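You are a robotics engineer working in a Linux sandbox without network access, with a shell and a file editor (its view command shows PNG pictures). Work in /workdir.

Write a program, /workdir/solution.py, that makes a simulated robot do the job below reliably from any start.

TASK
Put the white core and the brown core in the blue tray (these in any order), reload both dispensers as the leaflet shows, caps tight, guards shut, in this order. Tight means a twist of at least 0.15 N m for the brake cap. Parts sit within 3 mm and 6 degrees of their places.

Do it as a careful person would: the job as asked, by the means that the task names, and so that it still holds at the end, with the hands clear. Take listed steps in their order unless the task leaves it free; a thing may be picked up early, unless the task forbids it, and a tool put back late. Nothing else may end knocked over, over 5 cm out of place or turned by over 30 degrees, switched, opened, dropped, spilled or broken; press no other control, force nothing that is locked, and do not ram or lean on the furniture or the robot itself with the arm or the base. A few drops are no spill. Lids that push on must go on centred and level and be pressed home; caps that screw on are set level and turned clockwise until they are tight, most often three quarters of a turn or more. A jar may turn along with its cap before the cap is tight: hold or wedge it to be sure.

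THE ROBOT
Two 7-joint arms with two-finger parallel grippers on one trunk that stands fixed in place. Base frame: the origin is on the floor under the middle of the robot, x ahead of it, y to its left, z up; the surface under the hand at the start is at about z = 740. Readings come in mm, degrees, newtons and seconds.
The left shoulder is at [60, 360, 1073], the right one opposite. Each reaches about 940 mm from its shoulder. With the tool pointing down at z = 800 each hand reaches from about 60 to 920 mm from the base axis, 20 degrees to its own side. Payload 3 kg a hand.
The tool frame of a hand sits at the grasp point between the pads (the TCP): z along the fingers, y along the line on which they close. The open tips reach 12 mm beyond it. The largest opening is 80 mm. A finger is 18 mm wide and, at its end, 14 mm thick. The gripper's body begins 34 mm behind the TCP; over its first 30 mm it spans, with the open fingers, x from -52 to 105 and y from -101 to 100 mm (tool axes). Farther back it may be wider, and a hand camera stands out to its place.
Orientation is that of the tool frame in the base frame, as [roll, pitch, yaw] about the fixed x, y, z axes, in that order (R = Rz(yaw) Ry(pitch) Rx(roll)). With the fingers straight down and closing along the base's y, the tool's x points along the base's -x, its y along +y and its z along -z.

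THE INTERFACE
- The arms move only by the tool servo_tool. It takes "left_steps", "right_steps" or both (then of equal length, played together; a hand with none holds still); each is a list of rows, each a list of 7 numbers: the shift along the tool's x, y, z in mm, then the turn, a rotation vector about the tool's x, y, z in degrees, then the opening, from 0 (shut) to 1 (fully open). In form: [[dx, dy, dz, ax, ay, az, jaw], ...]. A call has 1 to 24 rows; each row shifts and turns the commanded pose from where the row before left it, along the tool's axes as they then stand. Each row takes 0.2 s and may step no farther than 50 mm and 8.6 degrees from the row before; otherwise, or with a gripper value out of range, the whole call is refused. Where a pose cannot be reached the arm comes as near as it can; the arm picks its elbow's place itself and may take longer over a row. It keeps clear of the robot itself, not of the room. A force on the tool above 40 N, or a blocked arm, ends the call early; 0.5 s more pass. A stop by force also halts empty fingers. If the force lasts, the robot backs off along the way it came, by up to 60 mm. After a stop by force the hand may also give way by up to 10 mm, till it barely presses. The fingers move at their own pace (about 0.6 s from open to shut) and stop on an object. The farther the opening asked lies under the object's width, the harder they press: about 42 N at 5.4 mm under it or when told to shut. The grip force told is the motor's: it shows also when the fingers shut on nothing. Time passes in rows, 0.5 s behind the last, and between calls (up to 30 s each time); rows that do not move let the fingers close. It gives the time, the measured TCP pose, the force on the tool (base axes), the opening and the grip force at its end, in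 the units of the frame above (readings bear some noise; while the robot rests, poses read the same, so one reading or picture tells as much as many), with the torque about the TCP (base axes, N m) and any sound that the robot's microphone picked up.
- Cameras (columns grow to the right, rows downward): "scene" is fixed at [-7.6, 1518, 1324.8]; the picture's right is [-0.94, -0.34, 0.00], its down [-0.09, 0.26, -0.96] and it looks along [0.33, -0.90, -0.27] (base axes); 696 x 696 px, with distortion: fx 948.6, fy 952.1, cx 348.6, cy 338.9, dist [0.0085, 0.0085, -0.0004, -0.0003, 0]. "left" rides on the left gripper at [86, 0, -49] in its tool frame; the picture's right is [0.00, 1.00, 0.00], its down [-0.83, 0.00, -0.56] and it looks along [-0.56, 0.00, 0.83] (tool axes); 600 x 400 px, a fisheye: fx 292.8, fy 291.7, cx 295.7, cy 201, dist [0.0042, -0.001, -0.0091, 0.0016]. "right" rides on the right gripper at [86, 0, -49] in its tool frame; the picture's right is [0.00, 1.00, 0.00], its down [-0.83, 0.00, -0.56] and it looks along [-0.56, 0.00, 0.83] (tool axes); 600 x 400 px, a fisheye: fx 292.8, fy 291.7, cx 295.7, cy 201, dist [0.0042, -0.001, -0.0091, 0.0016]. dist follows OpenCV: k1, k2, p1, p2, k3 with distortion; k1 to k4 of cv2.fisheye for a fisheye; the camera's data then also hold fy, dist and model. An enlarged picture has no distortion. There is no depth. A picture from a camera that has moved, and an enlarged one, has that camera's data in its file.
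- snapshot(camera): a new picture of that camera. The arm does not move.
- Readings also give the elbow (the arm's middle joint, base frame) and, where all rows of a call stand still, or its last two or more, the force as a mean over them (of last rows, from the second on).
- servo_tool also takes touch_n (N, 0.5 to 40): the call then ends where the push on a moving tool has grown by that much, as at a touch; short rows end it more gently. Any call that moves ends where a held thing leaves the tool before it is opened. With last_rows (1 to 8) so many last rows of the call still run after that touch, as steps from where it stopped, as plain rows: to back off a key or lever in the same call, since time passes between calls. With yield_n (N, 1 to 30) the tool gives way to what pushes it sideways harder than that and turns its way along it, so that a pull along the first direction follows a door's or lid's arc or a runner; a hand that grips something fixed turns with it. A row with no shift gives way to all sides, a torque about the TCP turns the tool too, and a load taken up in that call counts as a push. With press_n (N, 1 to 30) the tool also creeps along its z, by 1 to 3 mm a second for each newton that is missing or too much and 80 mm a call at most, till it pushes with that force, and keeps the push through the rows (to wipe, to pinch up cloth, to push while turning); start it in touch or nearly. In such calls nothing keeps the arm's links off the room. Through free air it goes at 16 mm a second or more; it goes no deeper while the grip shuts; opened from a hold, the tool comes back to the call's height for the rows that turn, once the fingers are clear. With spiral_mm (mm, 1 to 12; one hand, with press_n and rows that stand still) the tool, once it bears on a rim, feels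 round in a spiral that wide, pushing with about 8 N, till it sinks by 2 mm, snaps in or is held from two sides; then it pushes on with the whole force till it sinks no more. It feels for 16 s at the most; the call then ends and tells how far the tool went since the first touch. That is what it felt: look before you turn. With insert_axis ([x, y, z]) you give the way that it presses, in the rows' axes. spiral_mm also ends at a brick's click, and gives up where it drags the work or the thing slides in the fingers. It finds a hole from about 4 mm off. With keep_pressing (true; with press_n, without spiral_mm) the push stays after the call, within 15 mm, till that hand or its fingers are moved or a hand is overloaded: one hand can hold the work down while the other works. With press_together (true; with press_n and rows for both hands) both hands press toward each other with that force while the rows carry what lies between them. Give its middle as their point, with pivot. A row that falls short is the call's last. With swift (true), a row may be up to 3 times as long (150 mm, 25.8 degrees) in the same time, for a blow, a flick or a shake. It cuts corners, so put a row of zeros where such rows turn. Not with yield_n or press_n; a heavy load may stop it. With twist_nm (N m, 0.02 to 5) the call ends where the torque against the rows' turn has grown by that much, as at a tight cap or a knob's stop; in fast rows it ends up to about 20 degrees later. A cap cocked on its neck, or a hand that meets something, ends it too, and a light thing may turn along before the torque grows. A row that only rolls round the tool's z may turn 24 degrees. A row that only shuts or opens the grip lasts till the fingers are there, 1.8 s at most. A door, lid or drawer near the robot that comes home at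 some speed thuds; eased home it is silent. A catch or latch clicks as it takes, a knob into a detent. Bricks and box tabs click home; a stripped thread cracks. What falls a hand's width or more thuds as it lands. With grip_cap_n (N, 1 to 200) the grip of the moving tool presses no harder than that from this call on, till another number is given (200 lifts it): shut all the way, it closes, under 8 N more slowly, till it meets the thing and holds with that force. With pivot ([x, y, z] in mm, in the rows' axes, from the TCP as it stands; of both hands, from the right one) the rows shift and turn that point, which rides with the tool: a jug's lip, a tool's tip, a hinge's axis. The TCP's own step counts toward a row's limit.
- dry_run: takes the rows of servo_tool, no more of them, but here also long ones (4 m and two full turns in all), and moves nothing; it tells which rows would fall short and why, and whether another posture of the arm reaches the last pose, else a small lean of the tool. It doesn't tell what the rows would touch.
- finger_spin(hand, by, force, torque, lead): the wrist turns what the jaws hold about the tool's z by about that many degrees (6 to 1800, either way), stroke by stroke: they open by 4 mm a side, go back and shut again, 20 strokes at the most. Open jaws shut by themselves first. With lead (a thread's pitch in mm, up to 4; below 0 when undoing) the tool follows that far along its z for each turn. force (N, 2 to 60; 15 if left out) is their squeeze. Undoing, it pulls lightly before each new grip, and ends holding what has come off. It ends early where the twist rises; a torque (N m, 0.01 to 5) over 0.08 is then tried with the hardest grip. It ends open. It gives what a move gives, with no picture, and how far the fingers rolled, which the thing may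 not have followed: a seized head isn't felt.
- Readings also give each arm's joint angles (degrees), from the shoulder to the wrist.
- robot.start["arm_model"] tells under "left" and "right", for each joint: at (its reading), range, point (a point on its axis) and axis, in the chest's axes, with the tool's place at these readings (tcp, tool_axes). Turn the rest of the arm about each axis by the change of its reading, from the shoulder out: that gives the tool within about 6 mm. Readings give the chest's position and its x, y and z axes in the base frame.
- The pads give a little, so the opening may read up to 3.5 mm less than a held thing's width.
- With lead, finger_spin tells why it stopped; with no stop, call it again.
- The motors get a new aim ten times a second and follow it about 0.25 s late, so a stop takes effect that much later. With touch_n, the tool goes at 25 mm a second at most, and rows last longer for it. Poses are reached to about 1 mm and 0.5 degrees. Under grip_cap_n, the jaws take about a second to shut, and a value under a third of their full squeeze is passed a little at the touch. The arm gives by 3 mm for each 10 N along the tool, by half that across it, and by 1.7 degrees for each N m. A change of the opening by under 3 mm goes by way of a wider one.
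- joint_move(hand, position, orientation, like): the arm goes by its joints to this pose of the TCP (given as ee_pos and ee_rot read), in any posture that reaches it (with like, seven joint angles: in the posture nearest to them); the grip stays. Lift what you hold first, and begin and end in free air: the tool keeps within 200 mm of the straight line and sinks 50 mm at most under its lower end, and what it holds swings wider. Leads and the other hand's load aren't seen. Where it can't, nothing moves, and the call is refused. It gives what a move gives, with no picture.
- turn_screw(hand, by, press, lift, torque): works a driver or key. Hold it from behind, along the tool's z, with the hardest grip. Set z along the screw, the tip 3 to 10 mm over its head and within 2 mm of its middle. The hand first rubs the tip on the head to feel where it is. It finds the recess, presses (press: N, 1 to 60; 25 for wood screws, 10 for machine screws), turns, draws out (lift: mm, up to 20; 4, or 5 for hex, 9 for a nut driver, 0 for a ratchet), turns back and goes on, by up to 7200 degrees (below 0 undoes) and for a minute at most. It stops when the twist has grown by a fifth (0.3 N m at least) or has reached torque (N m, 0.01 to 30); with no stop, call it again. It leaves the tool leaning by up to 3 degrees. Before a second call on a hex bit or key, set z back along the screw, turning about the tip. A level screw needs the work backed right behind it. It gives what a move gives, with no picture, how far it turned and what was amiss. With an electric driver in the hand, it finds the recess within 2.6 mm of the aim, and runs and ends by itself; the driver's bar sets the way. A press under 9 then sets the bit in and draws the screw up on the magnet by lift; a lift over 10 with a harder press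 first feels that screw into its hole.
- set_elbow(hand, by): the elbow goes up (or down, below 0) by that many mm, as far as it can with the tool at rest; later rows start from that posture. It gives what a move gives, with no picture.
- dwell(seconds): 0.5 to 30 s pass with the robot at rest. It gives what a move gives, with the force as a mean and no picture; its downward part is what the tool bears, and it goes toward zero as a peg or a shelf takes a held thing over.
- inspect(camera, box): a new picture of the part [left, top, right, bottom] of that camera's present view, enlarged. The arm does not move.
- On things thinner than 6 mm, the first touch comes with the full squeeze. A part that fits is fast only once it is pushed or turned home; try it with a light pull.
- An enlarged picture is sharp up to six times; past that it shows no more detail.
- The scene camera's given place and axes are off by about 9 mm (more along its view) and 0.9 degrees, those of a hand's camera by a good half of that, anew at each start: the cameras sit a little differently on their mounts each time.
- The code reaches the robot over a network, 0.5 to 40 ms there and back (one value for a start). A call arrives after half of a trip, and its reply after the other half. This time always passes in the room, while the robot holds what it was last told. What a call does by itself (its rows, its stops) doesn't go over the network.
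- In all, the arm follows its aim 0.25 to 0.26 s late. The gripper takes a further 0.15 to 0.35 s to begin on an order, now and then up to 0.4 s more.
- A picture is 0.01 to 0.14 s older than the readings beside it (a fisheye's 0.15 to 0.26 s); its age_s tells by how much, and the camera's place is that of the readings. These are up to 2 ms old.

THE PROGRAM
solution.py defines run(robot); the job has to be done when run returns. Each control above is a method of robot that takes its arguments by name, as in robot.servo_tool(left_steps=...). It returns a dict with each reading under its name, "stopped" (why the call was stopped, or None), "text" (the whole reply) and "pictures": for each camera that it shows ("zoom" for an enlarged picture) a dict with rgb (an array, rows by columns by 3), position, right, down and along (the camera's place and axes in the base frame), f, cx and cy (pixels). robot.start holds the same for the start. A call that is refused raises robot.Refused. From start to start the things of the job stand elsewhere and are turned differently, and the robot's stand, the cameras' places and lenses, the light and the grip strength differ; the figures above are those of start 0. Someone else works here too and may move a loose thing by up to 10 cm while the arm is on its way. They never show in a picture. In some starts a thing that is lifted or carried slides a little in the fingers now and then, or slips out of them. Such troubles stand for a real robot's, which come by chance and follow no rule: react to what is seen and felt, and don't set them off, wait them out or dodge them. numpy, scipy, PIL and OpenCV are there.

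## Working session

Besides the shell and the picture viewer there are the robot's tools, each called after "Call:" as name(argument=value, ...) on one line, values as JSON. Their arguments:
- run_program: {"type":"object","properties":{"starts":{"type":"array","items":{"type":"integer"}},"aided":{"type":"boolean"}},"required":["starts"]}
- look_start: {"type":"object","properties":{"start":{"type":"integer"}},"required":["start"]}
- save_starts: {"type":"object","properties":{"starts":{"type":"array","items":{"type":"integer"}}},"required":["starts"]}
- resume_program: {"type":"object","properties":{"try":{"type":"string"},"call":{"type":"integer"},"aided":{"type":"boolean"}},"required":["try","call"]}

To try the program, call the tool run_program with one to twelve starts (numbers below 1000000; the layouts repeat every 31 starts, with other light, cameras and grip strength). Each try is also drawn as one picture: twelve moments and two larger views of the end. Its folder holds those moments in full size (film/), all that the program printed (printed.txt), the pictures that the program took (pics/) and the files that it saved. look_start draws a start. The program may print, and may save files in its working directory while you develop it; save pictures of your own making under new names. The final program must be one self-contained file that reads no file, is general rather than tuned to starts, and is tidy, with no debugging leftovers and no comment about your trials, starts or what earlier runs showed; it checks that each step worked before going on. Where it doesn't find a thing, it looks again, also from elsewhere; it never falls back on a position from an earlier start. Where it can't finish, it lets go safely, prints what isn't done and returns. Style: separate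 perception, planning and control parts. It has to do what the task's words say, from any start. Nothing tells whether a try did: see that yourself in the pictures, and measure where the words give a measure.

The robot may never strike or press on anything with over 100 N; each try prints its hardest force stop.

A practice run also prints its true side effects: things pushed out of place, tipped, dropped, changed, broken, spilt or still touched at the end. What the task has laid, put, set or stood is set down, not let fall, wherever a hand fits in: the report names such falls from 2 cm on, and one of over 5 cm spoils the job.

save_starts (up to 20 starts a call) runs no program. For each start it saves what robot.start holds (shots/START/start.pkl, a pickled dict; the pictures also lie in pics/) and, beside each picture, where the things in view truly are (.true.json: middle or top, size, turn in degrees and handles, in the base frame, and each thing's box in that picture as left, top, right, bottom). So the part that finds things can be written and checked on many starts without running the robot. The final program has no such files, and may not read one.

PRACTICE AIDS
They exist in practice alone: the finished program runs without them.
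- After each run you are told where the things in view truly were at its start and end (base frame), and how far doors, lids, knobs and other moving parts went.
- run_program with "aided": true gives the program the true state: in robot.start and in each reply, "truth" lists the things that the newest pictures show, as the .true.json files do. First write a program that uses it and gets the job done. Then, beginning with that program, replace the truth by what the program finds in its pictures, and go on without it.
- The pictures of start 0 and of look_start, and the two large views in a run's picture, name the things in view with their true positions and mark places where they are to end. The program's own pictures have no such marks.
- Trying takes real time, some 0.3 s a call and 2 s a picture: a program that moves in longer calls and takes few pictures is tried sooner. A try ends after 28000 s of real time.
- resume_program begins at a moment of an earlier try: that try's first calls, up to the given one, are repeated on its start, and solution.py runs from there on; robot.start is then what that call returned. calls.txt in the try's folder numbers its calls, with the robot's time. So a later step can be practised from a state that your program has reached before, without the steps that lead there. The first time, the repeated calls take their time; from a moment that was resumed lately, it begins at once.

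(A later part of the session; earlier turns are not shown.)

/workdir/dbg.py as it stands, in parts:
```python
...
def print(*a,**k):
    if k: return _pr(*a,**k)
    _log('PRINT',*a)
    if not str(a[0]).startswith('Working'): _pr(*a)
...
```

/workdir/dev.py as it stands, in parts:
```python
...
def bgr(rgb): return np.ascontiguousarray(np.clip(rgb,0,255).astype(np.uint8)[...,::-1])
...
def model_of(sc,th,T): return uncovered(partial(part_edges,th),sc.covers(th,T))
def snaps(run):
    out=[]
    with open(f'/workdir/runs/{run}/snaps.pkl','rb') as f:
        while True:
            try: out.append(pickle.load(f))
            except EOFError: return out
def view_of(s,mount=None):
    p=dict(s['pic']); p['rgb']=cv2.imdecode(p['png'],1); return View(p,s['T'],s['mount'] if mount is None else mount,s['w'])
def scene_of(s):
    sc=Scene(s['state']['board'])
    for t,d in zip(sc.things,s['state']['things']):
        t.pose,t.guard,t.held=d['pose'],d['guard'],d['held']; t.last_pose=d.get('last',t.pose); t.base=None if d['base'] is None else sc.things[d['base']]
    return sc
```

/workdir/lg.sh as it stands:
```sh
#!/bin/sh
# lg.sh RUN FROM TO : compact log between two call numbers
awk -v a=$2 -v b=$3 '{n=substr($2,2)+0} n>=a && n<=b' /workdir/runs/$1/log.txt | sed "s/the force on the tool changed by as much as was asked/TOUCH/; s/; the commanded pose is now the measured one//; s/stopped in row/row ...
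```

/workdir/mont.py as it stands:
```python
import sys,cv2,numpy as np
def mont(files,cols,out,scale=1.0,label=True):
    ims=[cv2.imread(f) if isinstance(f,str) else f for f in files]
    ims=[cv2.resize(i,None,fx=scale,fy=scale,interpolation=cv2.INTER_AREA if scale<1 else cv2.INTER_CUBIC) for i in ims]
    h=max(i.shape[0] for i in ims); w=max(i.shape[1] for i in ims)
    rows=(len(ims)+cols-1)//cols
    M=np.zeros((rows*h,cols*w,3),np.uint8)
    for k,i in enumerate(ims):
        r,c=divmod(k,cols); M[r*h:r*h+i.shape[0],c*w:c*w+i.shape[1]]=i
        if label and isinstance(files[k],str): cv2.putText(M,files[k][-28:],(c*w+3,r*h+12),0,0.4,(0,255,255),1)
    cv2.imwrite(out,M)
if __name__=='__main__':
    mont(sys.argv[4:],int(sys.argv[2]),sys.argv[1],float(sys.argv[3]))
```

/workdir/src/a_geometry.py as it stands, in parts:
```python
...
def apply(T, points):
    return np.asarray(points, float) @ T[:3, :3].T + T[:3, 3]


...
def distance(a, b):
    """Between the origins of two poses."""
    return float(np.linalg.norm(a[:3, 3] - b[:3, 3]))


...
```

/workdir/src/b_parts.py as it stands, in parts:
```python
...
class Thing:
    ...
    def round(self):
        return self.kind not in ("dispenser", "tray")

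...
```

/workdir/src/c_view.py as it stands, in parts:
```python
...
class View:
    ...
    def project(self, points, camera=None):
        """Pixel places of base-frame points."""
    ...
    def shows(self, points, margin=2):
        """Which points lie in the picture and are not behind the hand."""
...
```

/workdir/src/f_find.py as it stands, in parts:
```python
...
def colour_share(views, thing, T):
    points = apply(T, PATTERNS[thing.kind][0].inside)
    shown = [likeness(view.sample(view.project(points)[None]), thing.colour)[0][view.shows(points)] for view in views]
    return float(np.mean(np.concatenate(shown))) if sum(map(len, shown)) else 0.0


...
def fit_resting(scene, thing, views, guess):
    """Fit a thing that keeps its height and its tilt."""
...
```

```bash
cd /workdir && cat src/c_*.py src/d_*.py src/e_*.py; cat dev.py
```

```text
# ======================================================================== perception: pictures


class View:
    """A hand camera's picture, with the tool's pose, the camera's pose on the tool and the fingers' opening."""

    def __init__(self, picture, tool, mount, opening):
        self.rgb = np.asarray(picture["rgb"])
        self.f, self.cx, self.cy = picture["f"], picture["cx"], picture["cy"]
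        self.fy = picture.get("fy", self.f)
        self.fisheye = np.asarray(picture["dist"], float) if picture.get("model") == "fisheye" else None
        self.tool, self.pose = tool, tool @ mount
        self.smooth = cv2.GaussianBlur(self.rgb.astype(np.float32), (0, 0), 0.7)
        self.free_range = self.range_to_hand(opening)

    @property
    def eye(self):
        return self.pose[:3, 3]

    def project(self, points, camera=None):
        """Pixel places of base-frame points."""
        q = apply(inv(self.pose if camera is None else camera), points)
        if self.fisheye is None:
            scale = 1.0 / np.maximum(q[..., 2], 1.0)
        else:
            r = np.maximum(np.hypot(q[..., 0], q[..., 1]), 1e-9)
            t = np.arctan2(r, q[..., 2])
            scale = t * (1 + sum(k * t ** (2 * i + 2) for i, k in enumerate(self.fisheye))) / r
        return np.stack([self.cx + self.f * q[..., 0] * scale, self.cy + self.fy * q[..., 1] * scale], -1)

    def rays(self, pixels):
        xy = (np.asarray(pixels, float) - [self.cx, self.cy]) / [self.f, self.fy]
        if self.fisheye is None:
            d = np.concatenate([xy, np.ones_like(xy[..., :1])], -1)
        else:
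            r = np.maximum(np.linalg.norm(xy, axis=-1, keepdims=True), 1e-9)
            t = r
            for _ in range(5):
                t = r / (1 + sum(k * t ** (2 * i + 2) for i, k in enumerate(self.fisheye)))
            d = np.concatenate([xy / r * np.sin(t), np.cos(t)], -1)
        return unit(d) @ self.pose[:3, :3].T

    def range_to_hand(self, opening):
        """For every fourth pixel, how far the camera sees before it meets its own hand."""
        h, w = self.rgb.shape[:2]
        pixels = np.dstack(np.meshgrid(np.arange(1.5, w + 2, 4), np.arange(1.5, h + 2, 4)))
        rays = self.rays(pixels)
        direction, origin = rays @ self.tool[:3, :3] + 1e-9, apply(inv(self.tool), self.eye)
        free = np.full(pixels.shape[:2], np.inf)
        for block in hand_boxes(opening)[:7]:
            meets = (np.array(block) + [-2.0, 2.0] - origin[:, None]) / direction[..., None]
            enters, leaves = meets.min(-1).max(-1), meets.max(-1).min(-1)
            free = np.where((enters < leaves) & (enters > 0), np.minimum(free, enters), free)
        if self.fisheye is not None:
            free[np.hypot(pixels[..., 0] - self.cx, pixels[..., 1] - self.cy) > 1.03 * w / 2] = 0
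        return free

    def shows(self, points, margin=2):
        """Which points lie in the picture and are not behind the hand."""
        h, w = self.rgb.shape[:2]
        offset = np.asarray(points, float) - self.eye
        u, v = np.moveaxis(self.project(points), -1, 0)
        inside = (u >= margin) & (u < w - 1 - margin) & (v >= margin) & (v < h - 1 - margin)
        free = self.free_range[np.clip(v, 0, h - 1).astype(int) // 4, np.clip(u, 0, w - 1).astype(int) // 4]
        return inside & (offset @ self.pose[:3, 2] > 1) & (np.linalg.norm(offset, axis=-1) < free)

    def pixel_size(self, point):
        """How many mm a pixel spans there."""
        return float(np.linalg.norm(point - self.eye) / self.f)

    def mask(self, solids):
        """The pixels that these base-frame solids cover."""
        covered = np.zeros(self.rgb.shape[:2], np.uint8)
        for solid in solids:
            if ((solid - self.eye) @ self.pose[:3, 2]).min() > 5:
                corners = np.clip(self.project(solid), -4000, 4000) * 8
                cv2.fillConvexPoly(covered, cv2.convexHull(corners.astype(np.int32)), 1, shift=3)
        return covered

    def sample(self, pixels, image=None):
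        grid = np.asarray(pixels, np.float32)
        return cv2.remap(self.smooth if image is None else image, grid[..., 0], grid[..., 1],
                         cv2.INTER_LINEAR, borderMode=cv2.BORDER_REPLICATE)


class Grid:
    """Square cells over a part of the table: rows run along x, columns along y."""

    def __init__(self, low, high, step):
        self.low, self.step = np.asarray(low, float)[:2], step
        self.shape = tuple(np.ceil((np.asarray(high)[:2] - self.low) / step).astype(int) + 1)

    def points(self, z):
        rows, columns = np.indices(self.shape)
        return self.place(rows, columns, np.full(self.shape, float(z)))

    def place(self, row, column, z):
        return np.stack([self.low[0] + row * self.step, self.low[1] + column * self.step, z], -1)

    def cells(self, points):
        """Row and column indices of base-frame points."""
        index = np.rint((np.asarray(points)[..., :2] - self.low) / self.step).astype(int)
        return tuple(np.moveaxis(np.clip(index, 0, np.array(self.shape) - 1), -1, 0))

    def fill(self, image, solid, value):
        """Paint the cells under a convex solid."""
        corners = (solid[:, :2] - self.low)[:, ::-1] / self.step * 8
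        cv2.fillConvexPoly(image, cv2.convexHull(np.rint(corners).astype(np.int32)), value, shift=3)

# ======================================================================== perception: fitting edges
# A model is a function (pose, view) -> list of Edges. Edge points are in the thing's own frame and
# run counterclockwise round the side that `cue` rates higher; with no cue any change of colour counts.
# Where `inside` is given, it has to accept the colour on that side.


class Edges:
    def __init__(self, points, ahead, cue=None, inside=None):
        self.points, self.ahead, self.cue, self.inside = points, ahead, cue, inside

    def only(self, keep):
        return Edges(self.points[keep], self.ahead[keep], self.cue, self.inside)


def arc(radius, z, cue=None, start=0.0, end=360.0, centre=(0, 0), hole=False):
    count = int(max(16, radius * 2.5) * (end - start) / 360) + 2
    turn = -0.5 if hole else 0.5
    return Edges(ring(radius, z, count, start, end, centre),
                 ring(radius, z, count, start + turn, end + turn, centre), cue)


def loop(corners, cue=None, spacing=2.0):
    """Points at even steps along a closed line."""
    corners = np.vstack([corners, corners[:1]])
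    travelled = np.r_[0, np.cumsum(np.linalg.norm(np.diff(corners, axis=0), axis=1))]
    stations = np.arange(spacing / 2, travelled[-1], spacing)
    side = np.searchsorted(travelled, stations) - 1
    along = unit(corners[side + 1] - corners[side])
    points = corners[side] + along * (stations - travelled[side])[:, None]
    return Edges(points, points + 0.2 * along, cue)


def across(view, T, edges):
    """Pixel places of edge points, and the unit steps along the edge and out of it."""
    at = view.project(apply(T, edges.points))
    along = unit(view.project(apply(T, edges.ahead)) - at)
    return at, along, np.stack([-along[:, 1], along[:, 0]], -1)


def silhouette(solids, T, view, cue=None, inside=None, spacing=2.0):
    """The outline of a group of solids."""
    rims = []
    for solid in solids:
        pixels = view.project(apply(T, solid)).astype(np.float32)
        rims.append(loop(solid[cv2.convexHull(pixels, clockwise=True, returnPoints=False)[:, 0]], spacing=spacing))
    edges = Edges(np.vstack([r.points for r in rims]), np.vstack([r.ahead for r in rims]), cue, inside)
    at, _, outward = across(view, T, edges)
    covered = view.mask([apply(T, s) for s in solids])
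    return edges.only(view.sample((at + 2.5 * outward)[None], covered)[0] == 0)


def find_edges(view, T, edges, reach, least=6.0):
    """Search across the drawn edges, `reach` pixels each way: (points, pixels, normals, number tried)."""
    edges = edges.only(view.shows(apply(T, edges.points), 4))
    points = edges.points
    a, along, normal = across(view, T, edges)
    if not len(a):
        return points, a, a, 0
    s = np.arange(-reach - 2, reach + 2.01, 0.5)
    line = a[:, None] + s[None, :, None] * normal[:, None]
    profile = sum(view.sample(line + k * along[:, None]) for k in (-1.5, 0, 1.5)) / 3
    if edges.cue is None:
        step = np.linalg.norm(profile[:, :-4] - profile[:, 4:], axis=-1) / np.sqrt(3)
    else:
        value = edges.cue(profile)
        step = value[:, :-4] - value[:, 4:]
    if edges.inside is not None:
        step = step * edges.inside(view.sample(line - 2.5 * normal[:, None]))[:, 2:-2]
    s = s[2:-2]
    left, mid, right = step[:, :-2], step[:, 1:-1], step[:, 2:]
    peaks = np.where((mid >= left) & (mid > right) & (mid > least), np.sqrt(np.maximum(mid, 0)), 0)
    best = np.argmax(peaks * np.exp(-(s[1:-1] / (1.5 * reach)) ** 2), 1)
    i = np.arange(len(a))
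    bend = np.minimum(left[i, best] - 2 * mid[i, best] + right[i, best], -1e-6)
    offset = s[1:-1][best] + 0.25 * (left[i, best] - right[i, best]) / bend
    found = peaks[i, best] > 0
    return points[found], (a + offset[:, None] * normal)[found], normal[found], len(a)


class Fit:
    """Result of a fit: parameters, the share of drawn edge points that met an edge, and how many did."""

    def __init__(self, x, share, count):
        self.x, self.share, self.count, self.pose = x, share, count, None


def fit_edges(views, model, place, slack, reaches, camera=None):
    """Fit parameters x, which start at zero and are held loosely to it within `slack`.

    place(x) is the thing's pose; camera(x, view), if given, is the pose of a view's camera.
    """
    slack = np.asarray(slack, float)
    x = np.zeros(len(slack))
    for reach in reaches:
        matches, tried = [], 0
        for view in views:
            if camera is not None:
                view.pose = camera(x, view)
            found = [find_edges(view, place(x), edges, reach) for edges in model(place(x), view)]
            tried += sum(f[3] for f in found)
            matches.append([view] + [np.vstack([f[k] for f in found]) for k in range(3)])

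        def misses(y):
            T = place(y)
            return np.concatenate([((v.project(apply(T, p), camera and camera(y, v)) - u) * n).sum(1)
                                   for v, p, u, n in matches])

        if sum(len(m[1]) for m in matches) < 12:
            return Fit(x, 0.0, 0)
        x = least_squares(lambda y: np.r_[misses(y), y / slack], x, loss="cauchy", x_scale=slack,
                          f_scale=max(0.6, reach / 5), max_nfev=25).x
    count = int((np.abs(misses(x)) < 1.3).sum())
    return Fit(x, count / max(tried, 1), count)


def fit_pose(views, model, guess, slack, reaches=(14, 8, 4, 3), frame=None):
    """Refine a pose. slack: how far it may be off along and about the axes of `frame`; 0 fixes it."""
    slack = np.asarray(slack, float)
    free = slack > 0
    frame = pose(guess[:3, 3]) if frame is None else frame
    local = inv(frame) @ guess

    def place(x):
        full = np.zeros(6)
        full[free] = x
        return frame @ pose(full[:3], from_rotvec(full[3:])) @ local

    fit = fit_edges(views, model, place, slack[free], reaches)
    fit.pose = place(fit.x)
    return fit


# ======================================================================== perception: how the parts look


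def darkness(rgb):
    return -rgb.mean(-1)


def paleness(rgb):
    return rgb.min(-1)


def channels(red, green, blue):
    return lambda rgb: rgb @ np.array([red, green, blue], np.float32)


# What rises at a part's edge, from whatever may lie behind it to the part.
TINT = {"orange": channels(0.7, -0.7, 0), "teal": channels(-0.7, 0.35, 0.35), "purple": channels(0, -0.7, 0.7),
        "blue": channels(-0.7, 0, 0.7), "red": channels(0.7, -0.7, 0), "yellow": channels(0.35, 0.35, -0.7),
        "grey": paleness, "black": channels(0.42, -1.84, 0.42)}

# Hue, its spread and the least saturation.
HUES = {"orange": (17, 10, 0.5), "teal": (176, 14, 0.3), "purple": (250, 18, 0.3), "blue": (218, 14, 0.25),
        "red": (5, 9, 0.3), "yellow": (48, 9, 0.45), "brown": (32, 12, 0.25)}


def ramp(value, zero_at, one_at):
    return np.clip((value - zero_at) / (one_at - zero_at), 0, 1)


def likeness(rgb, colour):
    """How well pixels show a colour, from 0 to 1."""
    hue, saturation, value = np.moveaxis(cv2.cvtColor(rgb.astype(np.float32), cv2.COLOR_RGB2HSV), -1, 0)
    if colour == "black":
        green, warm = (channels(*mix)(rgb) / (rgb.mean(-1) + 20) for mix in ((-0.5, 1, -0.5), (1, 0, -1)))
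        return ramp(green, 0.11, 0.03) * ramp(np.abs(warm), 0.6, 0.4) * ramp(value, 125, 45)
    if colour in ("white", "grey"):
        return ramp(saturation, 0.28, 0.18) * ramp(value, 50, 110)
    middle, spread, least = HUES[colour]
    return np.exp(-(wrap(hue - middle) / spread) ** 2) * ramp(saturation, least, least + 0.15)


def board_edges(T, view):
    dots = [arc(NEST_DOT_RADIUS, 0, TINT[colour], centre=np.add(NEST_DOT, (0, y))) for colour, y in NEST_Y.items()]
    return dots + [silhouette(BOARD_STOPS, T, view, darkness)]


def part_edges(thing, T, view):
    cue = TINT.get(thing.colour)
    if thing.kind == "core":
        return [arc(CORE_OUTER, CORE_HEIGHT), arc(CORE_INNER, CORE_HEIGHT, hole=True)]
    if thing.kind == "roll":
        return [silhouette([disc(ROLL_OUTER, 0, ROLL_HEIGHT)], T, view, cue), arc(ROLL_INNER, ROLL_HEIGHT, hole=True)]
    if thing.kind == "cap":
        return [silhouette(SOLIDS["cap"], T, view, cue), arc(KNOB_RADIUS, CAP_HEIGHT)]
    if thing.kind == "tray":
        return [silhouette([TRAY_OUTSIDE], T, view, cue, spacing=4.0)]
    if thing.kind == "roller":
        return [silhouette(SOLIDS["roller"], T, view, cue, lambda rgb: ramp(likeness(rgb, "black"), 0.1, 0.4), 1.0)]
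    return [silhouette(PLATE + HUB + [NOSE], T, view, cue)]


def guard_edges(T, view):
    return [silhouette(GUARD, T, view, TINT["purple"])]


def uncovered(model, covers):
    """An edge model less what lies against these base-frame solids."""
    masks = {}

    def visible(T, view):
        if view not in masks:
            masks[view] = cv2.dilate(view.mask(covers), np.ones((5, 5), np.uint8))
        return [edges.only(view.sample(view.project(apply(T, edges.points))[None], masks[view])[0] == 0)
                for edges in model(T, view) if len(edges.points)]

    return visible


def patch(xs, ys, z):
    return np.array([(x, y, z) for x in xs for y in ys], float)


def rings(radii, z, count=24):
    return np.vstack([ring(radius, z, count) for radius in radii])


class Pattern:
    """Points that show a part's colour from above, points beside it that do not, and the turns that differ."""

    def __init__(self, inside, outside, yaws=(0,), resting=np.eye(4)):
        self.inside, self.outside, self.yaws, self.resting = inside, outside, yaws, resting


ON_ITS_SIDE = pose((-ROLLER_HEIGHT / 2, 0, ROLLER_RADIUS), rot("y", 90))
PATTERNS = {
    "dispenser": [Pattern(np.vstack([rings((14, 28), 12, 12), patch(range(52, 81, 7), (-16, -5, 6), 4),
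                                     patch((95, 102), (-2, 4), 4), patch((115, 119), (-16, -12), 50)]),
                          np.vstack([ring(58, 0, 16, 50, 310), patch(range(60, 121, 12), (-42, 32), 0)]),
                          range(0, 360, 6))],
    "core": [Pattern(ring(40.2, CORE_HEIGHT), rings((31, 50), CORE_HEIGHT))],
    "roll": [Pattern(rings((50, 56), ROLL_HEIGHT), rings((25, 70), ROLL_HEIGHT))],
    "cap": [Pattern(rings((24, 37), 3), ring(52, 3))],
    "tray": [Pattern(patch(range(-100, 101, 10), range(-50, 51, 10), 15),
                     loop(prism(rectangle(245, 145), 15, 15)[:4], spacing=8).points, range(0, 180, 5))],
    "roller": [Pattern(np.vstack([ring(4, z, 6) for z in (8, 18, 28)]), ring(20, 18)),
               Pattern(patch(range(-14, 15, 4), (-5, 0, 5), 10),
                       loop(prism(rectangle(50, 30), 10, 10)[:4], spacing=4).points, range(0, 180, 15), ON_ITS_SIDE)],
}
import glob,pickle,json,sys
for f in sorted(glob.glob('/workdir/src/*.py')): exec(compile(open(f).read(),f,'exec'))
np.set_printoptions(precision=2,suppress=True,linewidth=200)
from mont import mont
def save(name,rgb): cv2.imwrite('/workdir/v/'+name,np.clip(rgb,0,255).astype(np.uint8)[...,::-1])
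def bgr(rgb): return np.ascontiguousarray(np.clip(rgb,0,255).astype(np.uint8)[...,::-1])
def loadpic(path):
    d=json.load(open(path.replace('.png','.json'))); d['rgb']=cv2.imread(path)[...,::-1].copy(); return d
def grid(t,every=10,T=None):
    im=bgr(t.rgb); lo=t.low
    for k in (0,1):
        a=np.ceil(lo[k]/every)*every
        while (a-lo[k])/t.step<im.shape[k]:
            i=int(round((a-lo[k])/t.step))
            if k==0: im[i,::4]=255; cv2.putText(im,str(int(a)),(0,i),0,0.35,(0,255,255),1)
            else: im[::4,i]=255; cv2.putText(im,str(int(a)),(i,10),0,0.35,(0,255,255),1)
            a+=every
    return im
def draw(view,model,T,scale=1,reach=4):
    im=cv2.resize(bgr(view.rgb),None,fx=scale,fy=scale,interpolation=cv2.INTER_CUBIC)
    for e in model(T,view):
        if not len(e.points): continue
        px=view.project(apply(T,e.points)); ok=view.shows(apply(T,e.points))
        for u in px[ok]: cv2.circle(im,tuple(int(v) for v in np.round(((u+.5)*scale-.5)*8)),5,(255,0,255),-1,cv2.LINE_AA,3)
    return im
def freefit(views,modelf,x0,slack,place,camera=None,reaches=(14,10,6,4,3,3)):
    """fit including shape parameters: modelf(x,T,view,ref) -> edges; re-evaluated with frozen topology by finite differences"""
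    x=np.array(x0,float); slack=np.array(slack,float)
    for reach in reaches:
        M=[]
        for v in views:
            if camera: v.pose=camera(x,v)
            T=place(x,v)
            for verts_f,kind,cue in modelf(v):
                V=verts_f(x)
                if kind=='hull':
                    idx=cv2.convexHull(v.project(apply(T,V)).astype(np.float32),clockwise=True,returnPoints=False)[:,0]; closed=True
                else: idx=np.arange(len(V)); closed=kind=='loop'
                I,J,F=[],[],[]
                for a,b in zip(idx if closed else idx[:-1],np.roll(idx,-1)):
                    L=np.linalg.norm(V[b]-V[a]); n=max(1,int(L/2))
                    for f in (np.linspace(.7,L-.7,n)/L if n>1 else [.5]): I.append(a);J.append(b);F.append(f)
                I,J,F=np.array(I),np.array(J),np.array(F)[:,None]
                P=V[I]*(1-F)+V[J]*F
                p,u,n,_=find_edges(v,T,Edges(P,P+.2*unit(V[J]-V[I]),cue),reach)
                if not len(p): continue
                k=np.argmin(np.linalg.norm(p[:,None]-P[None],axis=-1),1)
                M.append((v,verts_f,I[k],J[k],F[k],u,n))
        def res(y):
            out=[];cache={};cc={}
            for v,vf,I,J,F,u,n in M:
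                if vf not in cache: cache[vf]=vf(y)
                if id(v) not in cc: cc[id(v)]=(place(y,v),camera(y,v) if camera else None)
                V=cache[vf]; T,c=cc[id(v)]
                out.append(((v.project(apply(T,V[I]*(1-F)+V[J]*F),c)-u)*n).sum(1))
            return np.concatenate(out)
        x=least_squares(lambda y:np.r_[res(y),(y-x0)/slack],x,loss='cauchy',f_scale=max(.6,reach/5),x_scale=slack,max_nfev=40).x
        r=res(x); print(reach,len(r),np.median(np.abs(r)),(np.abs(r)<1.3).mean())
    if camera:
        for v in views: v.pose=camera(x,v)
    return x

def given(p): return pose(p['position'],np.array([p['right'],p['down'],p['along']]).T)
def load(n):
    d=pickle.load(open(f'/workdir/cache/{n}.pkl','rb'))
    views=[View(x['pic'],x['T'],d['mount'][x['h']],x['w']) for x in d['D']]
    return Scene(d['board']),views,d['truth']
ALL=sorted(int(f.split('/')[-1][:-4]) for f in glob.glob('/workdir/cache/*.pkl'))
def true_poses(truth,table=740.0):
    """name -> list of poses in my frames"""
    out={}; by={}
    for t in truth: by.setdefault(t['name'],[]).append(t)
    for c,core in (('orange','white'),('teal','brown')):
        if c+' hand dispenser' in by and core+' core' in by:
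            d=by[c+' hand dispenser'][0]; k=by[core+' core'][0]
            out[c+' dispenser']=[flat(*k['centre'][:2],d['foot_top_z'][0],d['yaw']+90)]
        if core+' core' in by: k=by[core+' core'][0]; out[core+' core']=[flat(*k['centre'][:2],k['foot_top_z'][0])]
    for c in('red','yellow'): out[c+' roll']=[flat(*k['centre'][:2],k['foot_top_z'][0]) for k in by.get(c+' refill roll',[])]
    out['grey cap']=[flat(*k['centre'][:2],k['foot_top_z'][0]) for k in by.get('brake cap',[])]
    out['blue tray']=[flat(*k['top'][:2],740,k['yaw']) for k in by.get('scrap tray',[])]
    out['black roller']=[pose(np.array(k['centre'])-UP*18) for k in by.get('pressure roller',[])]
    return out
def crop(view,model,T,p,rad,size=400,reach=3):
    u=view.project(p); h=rad/view.pixel_size(p); k=size/(2*h)
    M=np.array([[k,0,size/2-k*u[0]],[0,k,size/2-k*u[1]]])
    im=cv2.warpAffine(bgr(view.rgb),M,(size,size),flags=cv2.INTER_CUBIC)
    for e in model(T,view):
        if not len(e.points): continue
        P=apply(T,e.points)
        for q in view.project(P)[view.shows(P)]: cv2.circle(im,tuple(int(v) for v in np.round((M@[*q,1])*8)),7,(255,0,255),-1,cv2.LINE_AA,3)
        for q in find_edges(view,T,e,reach)[1]: cv2.circle(im,tuple(int(v) for v in np.round((M@[*q,1])*8)),5,(0,255,255),-1,cv2.LINE_AA,3)
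    return im
def model_of(sc,th,T): return uncovered(partial(part_edges,th),sc.covers(th,T))
def snaps(run):
    out=[]
    with open(f'/workdir/runs/{run}/snaps.pkl','rb') as f:
        while True:
            try: out.append(pickle.load(f))
            except EOFError: return out
def view_of(s,mount=None):
    p=dict(s['pic']); p['rgb']=cv2.imdecode(p['png'],1); return View(p,s['T'],s['mount'] if mount is None else mount,s['w'])
def scene_of(s):
    sc=Scene(s['state']['board'])
    for t,d in zip(sc.things,s['state']['things']):
        t.pose,t.guard,t.held=d['pose'],d['guard'],d['held']; t.last_pose=d.get('last',t.pose); t.base=None if d['base'] is None else sc.things[d['base']]
    return sc
```

```bash
cd /workdir && cat > t20.py <<'E'
from dev import *
S=snaps('028_start0'); S4=snaps('028_start4')
ims=[]
for s in (S[45],S[81],S[85],S4[34],S4[37]):
    v=view_of(s); sc=scene_of(s); held=[t for t in sc.things if t.held][0]
    d=min(sc.dispensers,key=lambda d:distance(d.pose,held.pose))
    m=model_of(sc,d,d.pose)
    im=bgr(v.rgb)
    for e in m(d.pose,v):
        P=apply(d.pose,e.points)
        for q in v.project(P)[v.shows(P)]: cv2.circle(im,tuple(int(x) for x in np.round(q*8)),6,(255,0,255),-1,cv2.LINE_AA,3)
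    ims.append(im)
    f=fit_resting(sc,d,[v],d.pose); print(f.share,f.count,colour_share([v],d,d.pose))
ims.append(bgr(view_of(S[82]).rgb))
cv2.imwrite('v/a.png',np.vstack([np.hstack(ims[i:i+2]) for i in (0,2,4)]))
E
python t20.py
```

```text
0.0 0 0.09013999253511429
0.0 0 0.046132564544677734
0.0 0 0.05254407227039337
0.8013937282229965 230 0.7557568550109863
0.757679180887372 222 0.8380987644195557
```

View /workdir/v/a.png

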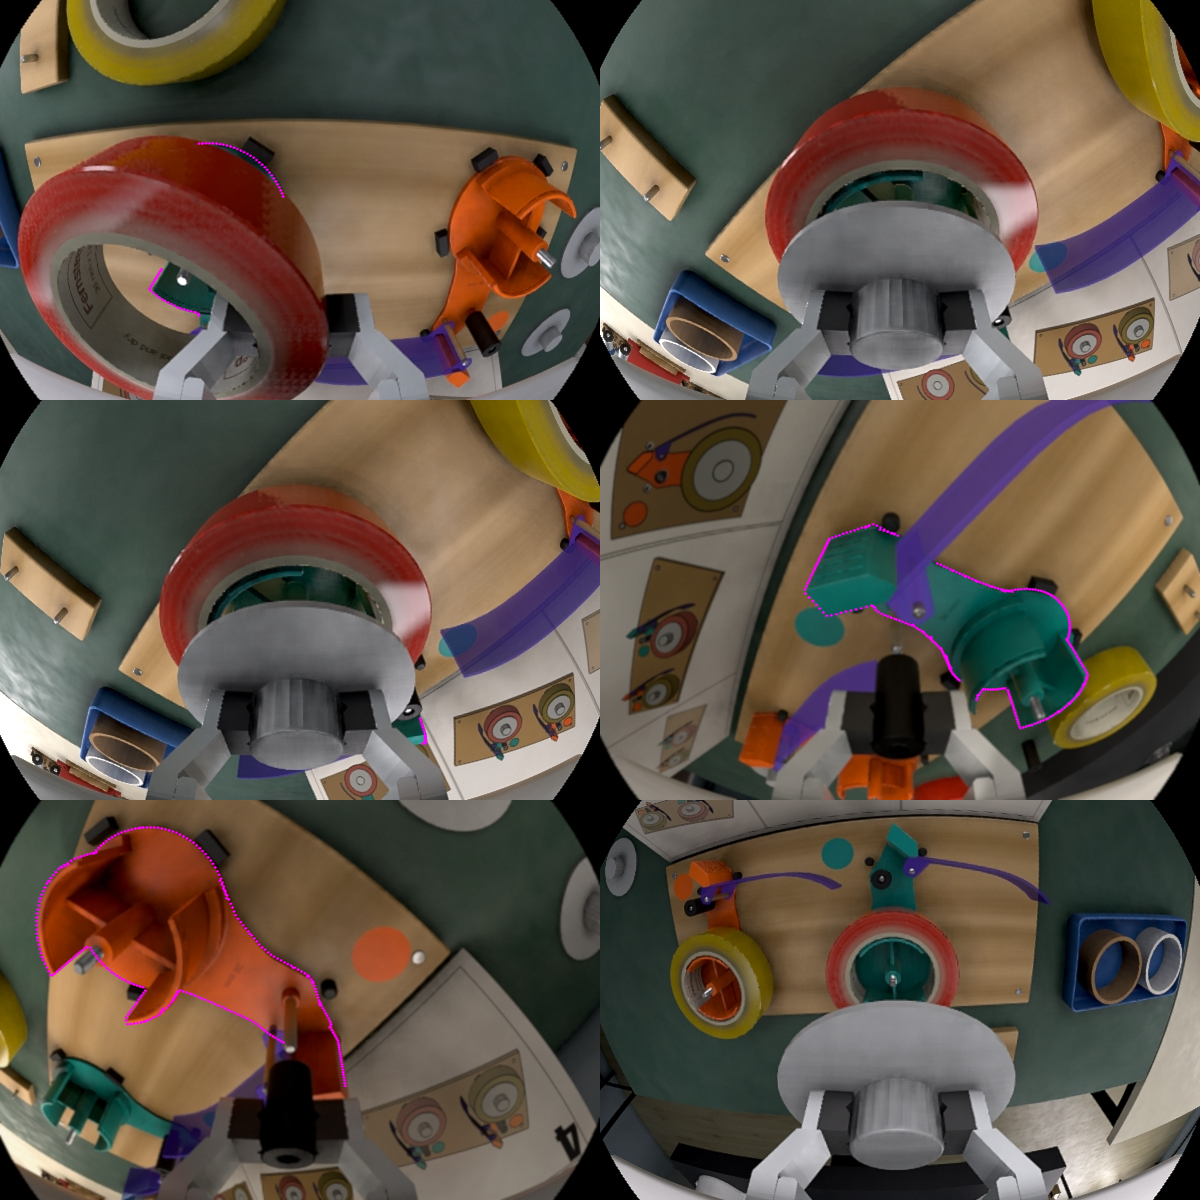

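```bash
cd /workdir && for r in 025_start0 026_start21 027_start21 028_start0 028_start4; do echo $r; ls -l --time-style=full-iso runs/$r 2>/dev/null | awk '{print $7,$9}' | cut -c1-8,19- | tr '\n' ' '; echo; ls -l --time-style=full-iso runs/$r/pics 2>/dev/null | awk '{print $7}' | sort | sed -n '2p;$p' | cut -c1-8 | tr '\n' ' '; echo; done; ls runs; nproc; grep -c . runs/028_start0/calls.txt; head -5 runs/028_start0/calls.txt
```

```text
025_start0
  00:00:00 calls.txt 19:57:50 film 00:00:00 film.png 19:57:13 log.txt 19:57:07 pics 19:57:13 printed.txt 19:57:07 snaps.pkl 19:41:09 solution.py 
00:00:00 00:00:00 
026_start21
  00:00:00 calls.txt 20:03:47 film 00:00:00 film.png 20:03:36 log.txt 20:02:47 pics 20:03:40 printed.txt 20:02:46 solution.py 
00:00:00 00:00:00 
027_start21
  00:00:00 calls.txt 20:11:52 film 00:00:00 film.png 20:11:44 log.txt 20:10:33 pics 20:10:33 printed.txt 20:10:33 solution.py 
00:00:00 00:00:00 
028_start0
  00:00:00 calls.txt 21:23:31 film 00:00:00 film.png 21:22:32 log.txt 21:22:23 pics 21:22:32 printed.txt 21:22:23 snaps.pkl 20:55:09 solution.py 
00:00:00 00:00:00 
028_start4
  00:00:00 calls.txt 21:04:30 film 00:00:00 film.png 21:04:07 log.txt 21:03:59 pics 21:04:07 printed.txt 21:03:59 snaps.pkl 20:55:08 solution.py 
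00:00:00 00:00:00 
003_start0
004_start0
005_start0
006_start0
007_start0
008_start0
009_start0
010_start0
011_start0
012_start0
013_start0
014_start0
015_start0
016_start0
017_start0
018_start0
019_start0
020_start0
021_start0
022_start1
022_start2
023_start10
023_start21
023_start30
023_start4
024_start0
024_start1
024_start11
024_start12
024_start13
024_start2
024_start3
024_start5
024_start6
024_start7
024_start8
024_start9
025_start0
025_start4
026_start21
027_start21
028_start0
028_start4
2
692
1 1.0 s servo_tool
2 1.0 s snapshot
3 2.4 s servo_tool
4 2.4 s snapshot
5 6.7 s servo_tool
```

```bash
cd /workdir && for r in runs/024_*; do echo -n "$r "; ls -l --time-style=full-iso $r | awk '$9=="solution.py"||$9=="printed.txt"||$9=="film"{printf "%s %s  ", $9, substr($7,1,8)}'; tail -1 $r/calls.txt; done; ./lg.sh 028_start0 283 296 190; ./lg.sh 028_start0 561 577 190
```

```text
runs/024_start0 film 18:57:47  printed.txt 18:57:37  solution.py 18:55:53  33 51.1 s snapshot
runs/024_start1 film 18:58:21  printed.txt 18:58:10  solution.py 18:56:22  33 48.2 s snapshot
runs/024_start11 film 18:58:41  printed.txt 18:58:34  solution.py 18:56:55  33 50.0 s snapshot
runs/024_start12 film 18:58:19  printed.txt 18:58:10  solution.py 18:56:20  33 49.1 s snapshot
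runs/024_start13 film 18:58:50  printed.txt 18:58:40  solution.py 18:57:02  33 50.8 s snapshot
runs/024_start2 film 18:58:51  printed.txt 18:58:41  solution.py 18:57:04  33 53.9 s snapshot
runs/024_start3 film 18:58:24  printed.txt 18:58:16  solution.py 18:56:24  33 52.8 s snapshot
runs/024_start5 film 18:58:21  printed.txt 18:58:11  solution.py 18:56:20  33 51.0 s snapshot
runs/024_start6 film 18:57:50  printed.txt 18:57:41  solution.py 18:55:52  33 50.1 s snapshot
runs/024_start7 film 18:57:46  printed.txt 18:57:35  solution.py 18:55:51  33 49.6 s snapshot
runs/024_start8 film 18:58:49  printed.txt 18:58:38  solution.py 18:56:57  33 50.0 s snapshot
runs/024_start9 film 18:57:50  printed.txt 18:57:41  solution.py 18:55:52  33 51.0 s snapshot
 579.0 #283 . R 16 [ 695.8 -114.3 982.5] [-179.7 -10. -115.5] F [ 0.1 -0.9 -1.4] w 22.5 
 579.0 #284 snap 69 right
 583.1 #285 . R 16 [ 661.6 -130.6 982.6] [179.8 -10.1 -15.4] F [ 0.6 0.1 -1.3] w 22.5 
 583.1 #286 snap 70 right
 583.1 #286 guard the teal dispenser 65.1
 583.1 #286 guard the orange dispenser 73.7
 583.1 #286 see the teal dispenser: [ 642.8 -133.6 750.2] yaw -0.1 tilt 0.0 guard 65 | err [-1. 0.3 -6.8] true tilt 0 yaw err -0.1 
 583.1 #286 SEE-OTHER the black roller: [ 729.5 -130.2 762.2] yaw 120.0 tilt 0.0 | err [ 0.5 -0.2 -0.8] true tilt 0 moved [0.2 0.4 0. ]
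 588.3 #287 . R 10 [645. -83.9 843.8] [179.6 9.7 0.1] F [ 0. 0. -2.3] w 23.0 
 589.2 #288 . R 2 t4 [644.8 -83.6 841.8] [179.6 9.7 0.1] F [ 0.6 0.2 -2.4] w 23.0 
 589.2 #289 snap 71 right
 589.2 #289 in hand share 0.82 n 200 moved [-0.3 -0. -0.1] the red roll: [ 643.5 -133.5 811.8] yaw 150.1 tilt 0.1 | err [-1.5 -1.6 -1.7] true tilt 0
 589.2 #289 see the teal dispenser: [ 640.3 -135.1 750.2] yaw -0.2 tilt 0.0 guard 65 | err [-3.5 -1.2 -6.8] true tilt 0 yaw err -0.2 moved [-2.6 -1.5 0. ]
 589.2 #289 SEE-OTHER the black roller: [ 727. -131.8 762.2] yaw 120.0 tilt 0.0 | err [-2. -1.8 -0.8] true tilt 0 moved [-2.6 -1.6 0. ]
 589.2 #289 > lower right [641.6 -85.1 792.1] its place on the hub 0
 590.4 #290 . R 2 [642.2 -84.4 833.5] [179.3 9.6 0.6] F [-0.1 -0.3 -1.3] w 23.0 
 591.4 #291 . R 2 [641.7 -84.7 831.7] [179.3 9.6 0.6] F [-1. 0.3 -2.6] w 23.0 
 594.3 #292 . R 13 t4 [641.6 -84.8 792.1] [179.2 9.6 0.6] F [-0.5 -0.3 -2.5] w 23.0 row 12 TOUCH; the commanded pose now lies on the row's line, as far along as the tool got 
 594.3 #292 = lower True
 595.5 #293 . R 2 [641.6 -84.7 792.1] [179.3 9.6 0.6] F [ 0.5 -0.5 0.5] w 33.8 
 597.0 #294 . R 5 [640. -84.4 831.2] [179.3 9.6 0.6] F [-1. 0.4 -0.2] w 33.8 
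 599.0 #295 . R 6 [ 619.1 -136.1 921.5] [179.7 -10.3 0.6] F [-0.7 0.1 -0.2] w 33.8 
 599.0 #296 snap 72 right
 599.0 #296 guard the orange dispenser 73.7
 599.0 #296 see the teal dispenser: [ 639.8 -136.1 750.2] yaw 1.4 tilt 0.0 guard 65 | err [-3. -1. -6.8] true tilt 0 yaw err 1.4 moved [-0.4 -1. 0. ]
 599.0 #296 see the red roll: [ 642.1 -133.9 762.2] yaw 151.7 tilt 0.0 | err [ 0.1 -0.9 -1.3] true tilt 0 moved [1.8 1.2 0. ]
 599.0 #296 SEE-OTHER the black roller: [ 726.4 -130.3 762.2] yaw 121.6 tilt 0.0 | err [-2.6 -0.3 -0.8] true tilt 0 moved [-0.6 1.4 0. ]
 599.0 #296 = set_down True
 599.0 #296 PRINT Working on: the yellow roll onto the orange dispenser
 599.0 #296 > carry the yellow roll its place on the hub
 599.0 #296 > pick the yellow roll [cost 4.9 spare 45 aside 0]
1133.4 #561 . R 5 [ 551.2 -131.3 892.8] [-179.7 -9.9 -177.4] F [-0.1 -0.2 -0.2] w 40.2 
1133.4 #562 snap 154 right
1133.4 #562 see the grey cap: [ 509.7 -135.7 738. ] yaw 1.4 tilt 0.0 | err [ 0.7 0.3 -1.5] true tilt 0 moved [-0.3 -1.7 0. ]
1133.4 #562 = set_down True
1133.4 #562 > carry the grey cap its place on the stud
1133.4 #562 > pick the grey cap [cost 0.0 spare 71 aside 0]
1136.0 #563 . R 7 [ 510.9 -136.8 821.8] [-179.9 -0.3 -177.4] F [-0.3 0.3 0.5] w 40.2 
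1136.0 #564 snap 155 right
1136.0 #564 see the grey cap: [ 510.2 -134.9 738. ] yaw 1.4 tilt 0.0 | err [ 1.2 1.1 -1.5] true tilt 0 moved [0.5 0.9 0. ]
1137.0 #565 . R 2 [ 511.1 -135.7 818.5] [-179.9 -0.3 -177.4] F [ 0.7 -0.3 -0.5] w 40.2 
1138.0 #566 . R 2 [ 509.6 -135.3 818.9] [-179.9 -0.3 -177.4] F [-0.3 -0.5 0.8] w 40.2 
1141.3 #567 . R 14 t4 [ 510.3 -135.4 755.2] [-179.9 -0.3 -177.4] F [0.7 0.7 1.8] w 40.2 
1142.6 #568 . R 2 [ 510.3 -135.4 755.3] [-179.9 -0.2 -177.4] F [ 0.9 -0.1 0.3] w 29.5 
1144.4 #569 . R 6 [ 510.6 -135.3 799.9] [-179.9 -0.3 -177.4] F [ 0. -0.5 -0.4] w 0.2 
1144.4 #569 > set_down right its place on the stud
1145.3 #570 . R 9 [ 510.7 -135.6 800.6] [-179.9 -0.2 -177.4] F [-0.1 0.5 -0.3] w 0.2 row 1 the held thing left the tool 
1145.3 #570 ! set_down Dropped it slipped out of the fingers
1145.3 #570 ! carry Dropped it slipped out of the fingers
1145.3 #570 PRINT Trouble: it slipped out of the fingers
1145.3 #570 > empty_hands True
1146.7 #571 . R 2 [ 510.9 -135.5 799.5] [-179.9 -0.2 -177.4] F [-0.1 -0.2 0.1] w 40.0 
1149.0 #572 . R 8 [ 533.1 -147.8 981.2] [180. -10.2 151.4] F [-0.2 0.5 0.1] w 79.9 
1149.0 #573 snap 156 right
1153.2 #574 . R 16 [ 518.5 -109.9 980. ] [ 179.9 -10.1 -108.4] F [-0.3 -0.1 0.2] w 79.9 
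1153.2 #575 snap 157 right
1157.3 #576 . R 16 [ 485.1 -131.1 979.7] [180. -10.1 -8.2] F [-0.3 -0.4 -0.4] w 79.9 
1157.3 #577 snap 158 right
1157.3 #577 guard the teal dispenser 64.0
1157.3 #577 guard the orange dispenser 72.4
1157.3 #577 see the grey cap: [ 509.7 -136.6 738. ] yaw 0.0 tilt 0.0 | err [-0.3 -0.6 -1.5] true tilt 0 
1157.3 #577 > carry the grey cap its place on the stud
1157.3 #577 > pick the grey cap [cost 0.0 spare 71 aside 0]
```

```bash
cd /workdir && ./lg.sh 028_start0 578 592 190; ./lg.sh 028_start0 156 184 190; cat > t21.py <<'E'
from dev import *
S=snaps('028_start0')
ims=[bgr(view_of(S[i]).rgb) for i in (159,160,40,41)]
cv2.imwrite('v/a.png',np.vstack([np.hstack(ims[i:i+2]) for i in (0,2)]))
E
python t21.py
```

```text
1164.7 #578 . R 24 [ 509.5 -135. 822.6] [180. -0.2 179.9] F [-0.3 0.1 -0.1] w 40.1 
1165.9 #579 . R 3 [ 509.4 -135.2 821.7] [ 180. -0.2 -179.8] F [ 0.5 0.5 -0.1] w 40.1 
1165.9 #580 snap 159 right
1165.9 #580 see the grey cap: [ 510.6 -135.1 738. ] yaw 0.0 tilt 0.0 | err [ 0.6 0.9 -1.5] true tilt 0 moved [0.9 1.5 0. ]
1166.9 #581 . R 2 [ 511.1 -134.5 819.1] [ 180. -0.2 -179.8] F [ 0.4 -0.6 -0.7] w 40.1 
1170.5 #582 . R 14 t4 [ 510.2 -134.2 755.3] [ 180. -0.2 -179.8] F [-0.2 0.1 0.1] w 40.1 row 14 TOUCH; the commanded pose now lies on the row's line, as far along as the tool got 
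1171.9 #583 . R 2 [ 510.1 -134.1 755.5] [-179.9 -0.2 -179.8] F [0.4 0.5 1.2] w 29.4 
1173.6 #584 . R 6 [ 509.9 -134.5 799.8] [ 180. -0.2 -179.8] F [-0.6 0.4 0.1] w 29.4 
1173.6 #584 > set_down right its place on the stud
1176.4 #585 . R 9 [ 643.6 -133.8 858. ] [ 179.9 0.2 -179.3] F [-1.4 0.1 16.7] w 28.6 
1177.3 #586 . R 2 [ 640.1 -136.3 843. ] [ 180. -0.5 -179.3] F [ 0.2 -0.3 -2.1] w 28.6 
1178.0 #587 . R 3 t4 [ 640. -136.5 838. ] [-179.8 -0.6 -179.3] F [ 0.7 0.7 -0.3] w 28.3 row 1 TOUCH; the commanded pose now lies on the row's line, as far along as the tool got 
1179.1 #588 . R 3 [ 640. -134.9 852.6] [-179.9 -0.7 -179.3] F [-0.9 -0.1 -0.3] w 28.3 
1179.1 #589 snap 160 right
1179.1 #589 in hand share 0.42 n 69 moved [-10.9 0.8 7.6] the grey cap: [ 629.4 -134.2 842.7] yaw 0.8 tilt 18.2 | err [ 4. 0.8 14.6] true tilt 68
1179.1 #589 see the teal dispenser: NONE 
1183.1 #590 . R 9 [ 704.8 -153.4 976.2] [-179.8 -10.4 144.4] F [-0.4 0.2 -0.1] w 28.3 
1183.1 #591 snap 161 right
1187.3 #592 . R 16 [ 694.5 -116. 975.8] [ 179.7 -10.1 -115.6] F [ 0. -0.7 -0.2] w 28.3 
 322.1 #156 snap 35 right
 322.1 #156 guard the teal dispenser 63.9
 322.1 #156 see the teal dispenser: [ 642.2 -135. 750.2] yaw 0.5 tilt 0.0 guard 64 | err [-1.6 -0.5 -6.8] true tilt 0 yaw err 0.5 moved [ 1. -0.9 0. ]
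 322.1 #156 see the black roller: [ 728.8 -130.5 762.2] yaw 120.7 tilt 0.0 | err [-0.2 -0.5 -0.8] true tilt 0 moved [ 0.9 -0.6 -0. ]
 322.1 #156 = set_down True
 322.1 #156 PRINT Working on: a roller onto the orange dispenser
 322.1 #156 > carry the black roller its place on the pin
 322.1 #156 > pick the black roller [cost 3.1 spare 11 aside 0]
 328.0 #157 . R 19 [ 381.3 -479.3 1027.8] [-179.9 -0.2 -179.4] F [-0.1 -0.4 -0.4] w 27.6 
 332.9 #158 . L 20 [ 458.4 -236.4 820.6] [179.6 -0.2 107.8] F [-0.9 0. -0.2] w 27.3 
 332.9 #159 snap 36 left
 332.9 #159 see the black roller: [ 459.5 -238.8 752. ] yaw 0.0 tilt 0.0 | err [ 0.5 0.2 -2. ] true tilt 0 moved [ 0.9 -0.6 0. ]
 334.0 #160 . L 2 [ 459.8 -237. 817.9] [179.6 -0.2 107.8] F [-0.2 0.3 0.1] w 27.3 
 334.9 #161 . L 2 [ 459.2 -238.6 818.1] [179.6 -0.2 107.8] F [-0.3 0.2 -0.1] w 27.3 
 337.3 #162 . L 9 t4 [ 458.1 -239.2 780.2] [179.6 -0.2 107.8] F [-0.8 0.5 0. ] w 27.3 
 339.0 #163 . L 2 [ 458.1 -239.3 780.3] [179.7 -0.2 107.8] F [ 0.1 -0.2 1.1] w 16.3 
 340.7 #164 . L 6 [ 458.5 -239.7 825.5] [179.6 -0.2 107.8] F [ 0.6 0.1 -0.8] w 16.3 
 340.7 #164 > set_down left its place on the pin
 345.6 #165 . L 18 [728.6 57.9 840.6] [179.7 -0.2 119.6] F [ 0. -0.6 -0.1] w 0.1 row 18 the held thing left the tool 
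 345.6 #165 ! set_down Dropped it slipped out of the fingers
 345.6 #165 ! carry Dropped it slipped out of the fingers
 345.6 #165 PRINT Trouble: it slipped out of the fingers
 345.6 #165 > empty_hands True
 346.9 #166 . L 2 [728.6 57.9 840.6] [179.7 -0.2 119.6] F [0.2 0.1 0.4] w 27.0 
 351.8 #167 . L 18 [703.3 52.9 980.7] [-179.9 -10. 10.5] F [-0.4 -1. 0.5] w 80.0 
 351.8 #168 snap 37 left
 355.9 #169 . L 16 [738.1 33.5 980.2] [180. -10.2 110.6] F [ 0.1 -0.8 -0.2] w 80.0 
 355.9 #170 snap 38 left
 360.0 #171 . L 16 [751.7 70.6 980.7] [ 179.9 -10.4 -149.2] F [ 0.1 -0.1 0.9] w 80.0 
 360.0 #172 snap 39 left
 360.0 #172 guard the teal dispenser 64.8
 360.0 #172 guard the orange dispenser 72.7
 360.0 #172 see the black roller: [ 482.5 -245.4 826.7] yaw -0.5 tilt 5.1 | err [-245.5 -114.1 63.7] true tilt 0 
 360.0 #172 > carry the black roller its place on the pin
 360.0 #172 > pick the black roller [cost 2.4 spare 17 aside 0]
 366.6 #173 . L 13 [ 483.8 -242.7 887.8] [-176.2 -3.4 179.7] F [-0.7 0.3 0.8] w 26.7 
 366.6 #174 snap 40 left
 366.6 #174 see the black roller: [676.8 1.8 750.2] yaw 0.0 tilt 0.0 | err [-0.2 -0.2 -1.8] true tilt 0 moved [194.4 247.2 -76.5]
 366.6 #174 ! pick Trouble things are not where they were
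 366.6 #174 ! carry Trouble things are not where they were
 366.6 #174 PRINT Trouble: things are not where they were
 366.6 #174 > empty_hands False
 366.6 #174 > carry the black roller its place on the pin
 366.6 #174 > pick the black roller [cost 1.1 spare 64 aside 0]
 372.1 #175 . L 18 [676.9 3.1 821.4] [-180. -0.1 78.1] F [ 0. 0.1 -1.1] w 26.7 
 372.1 #176 snap 41 left
 372.1 #176 see the black roller: [677.8 2.8 750.2] yaw 0.0 tilt 0.0 | err [ 0.8 0.8 -1.8] true tilt 0 moved [1. 1. 0.]
 373.2 #177 . L 2 [677.8 3.7 819.2] [-180. -0.1 78.1] F [-0.6 0.6 -0.6] w 26.7 
 374.1 #178 . L 2 [678.2 2.9 819. ] [-180. -0.1 78.1] F [-0.5 0.2 0. ] w 26.7 
 376.5 #179 . L 9 t4 [678.2 2.3 778.9] [-180. -0.1 78.1] F [ 0.2 -1.1 -0.1] w 26.7 
 377.8 #180 . L 2 [678.1 2.2 778.9] [-180. -0.1 78.1] F [ 0.2 -0.6 -0.2] w 15.4 
 379.5 #181 . L 6 [678. 1.3 824.6] [-179.7 0.2 78.1] F [ 0.4 0.3 -0.7] w 15.4 
 379.5 #181 > set_down left its place on the pin
 382.3 #182 . L 9 [729.3 57.1 839. ] [-179.9 0.1 119.5] F [-0.1 0.4 -0.8] w 15.3 
 383.2 #183 . L 2 t4 [730.4 57.7 837. ] [-179.8 0.1 119.4] F [-0.6 0.1 -1. ] w 15.3 
 383.2 #184 snap 42 left
 383.2 #184 in hand share 0.90 n 55 moved [ 1.7 -2.2 -7.7] the black roller: [731.9 55.8 800.6] yaw 41.4 tilt 1.3 | err [ 1. -0.6 -3.4] true tilt 1
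 383.2 #184 see the orange dispenser: [642. 56.2 750.2] yaw -0.3 tilt 0.0 guard 73 | err [-0.8 1. -6.8] true tilt 0 yaw err 0.7 moved [-1.4 0.4 0. ]
 383.2 #184 > lower left [727. 62. 798.6] its place on the pin 0
```

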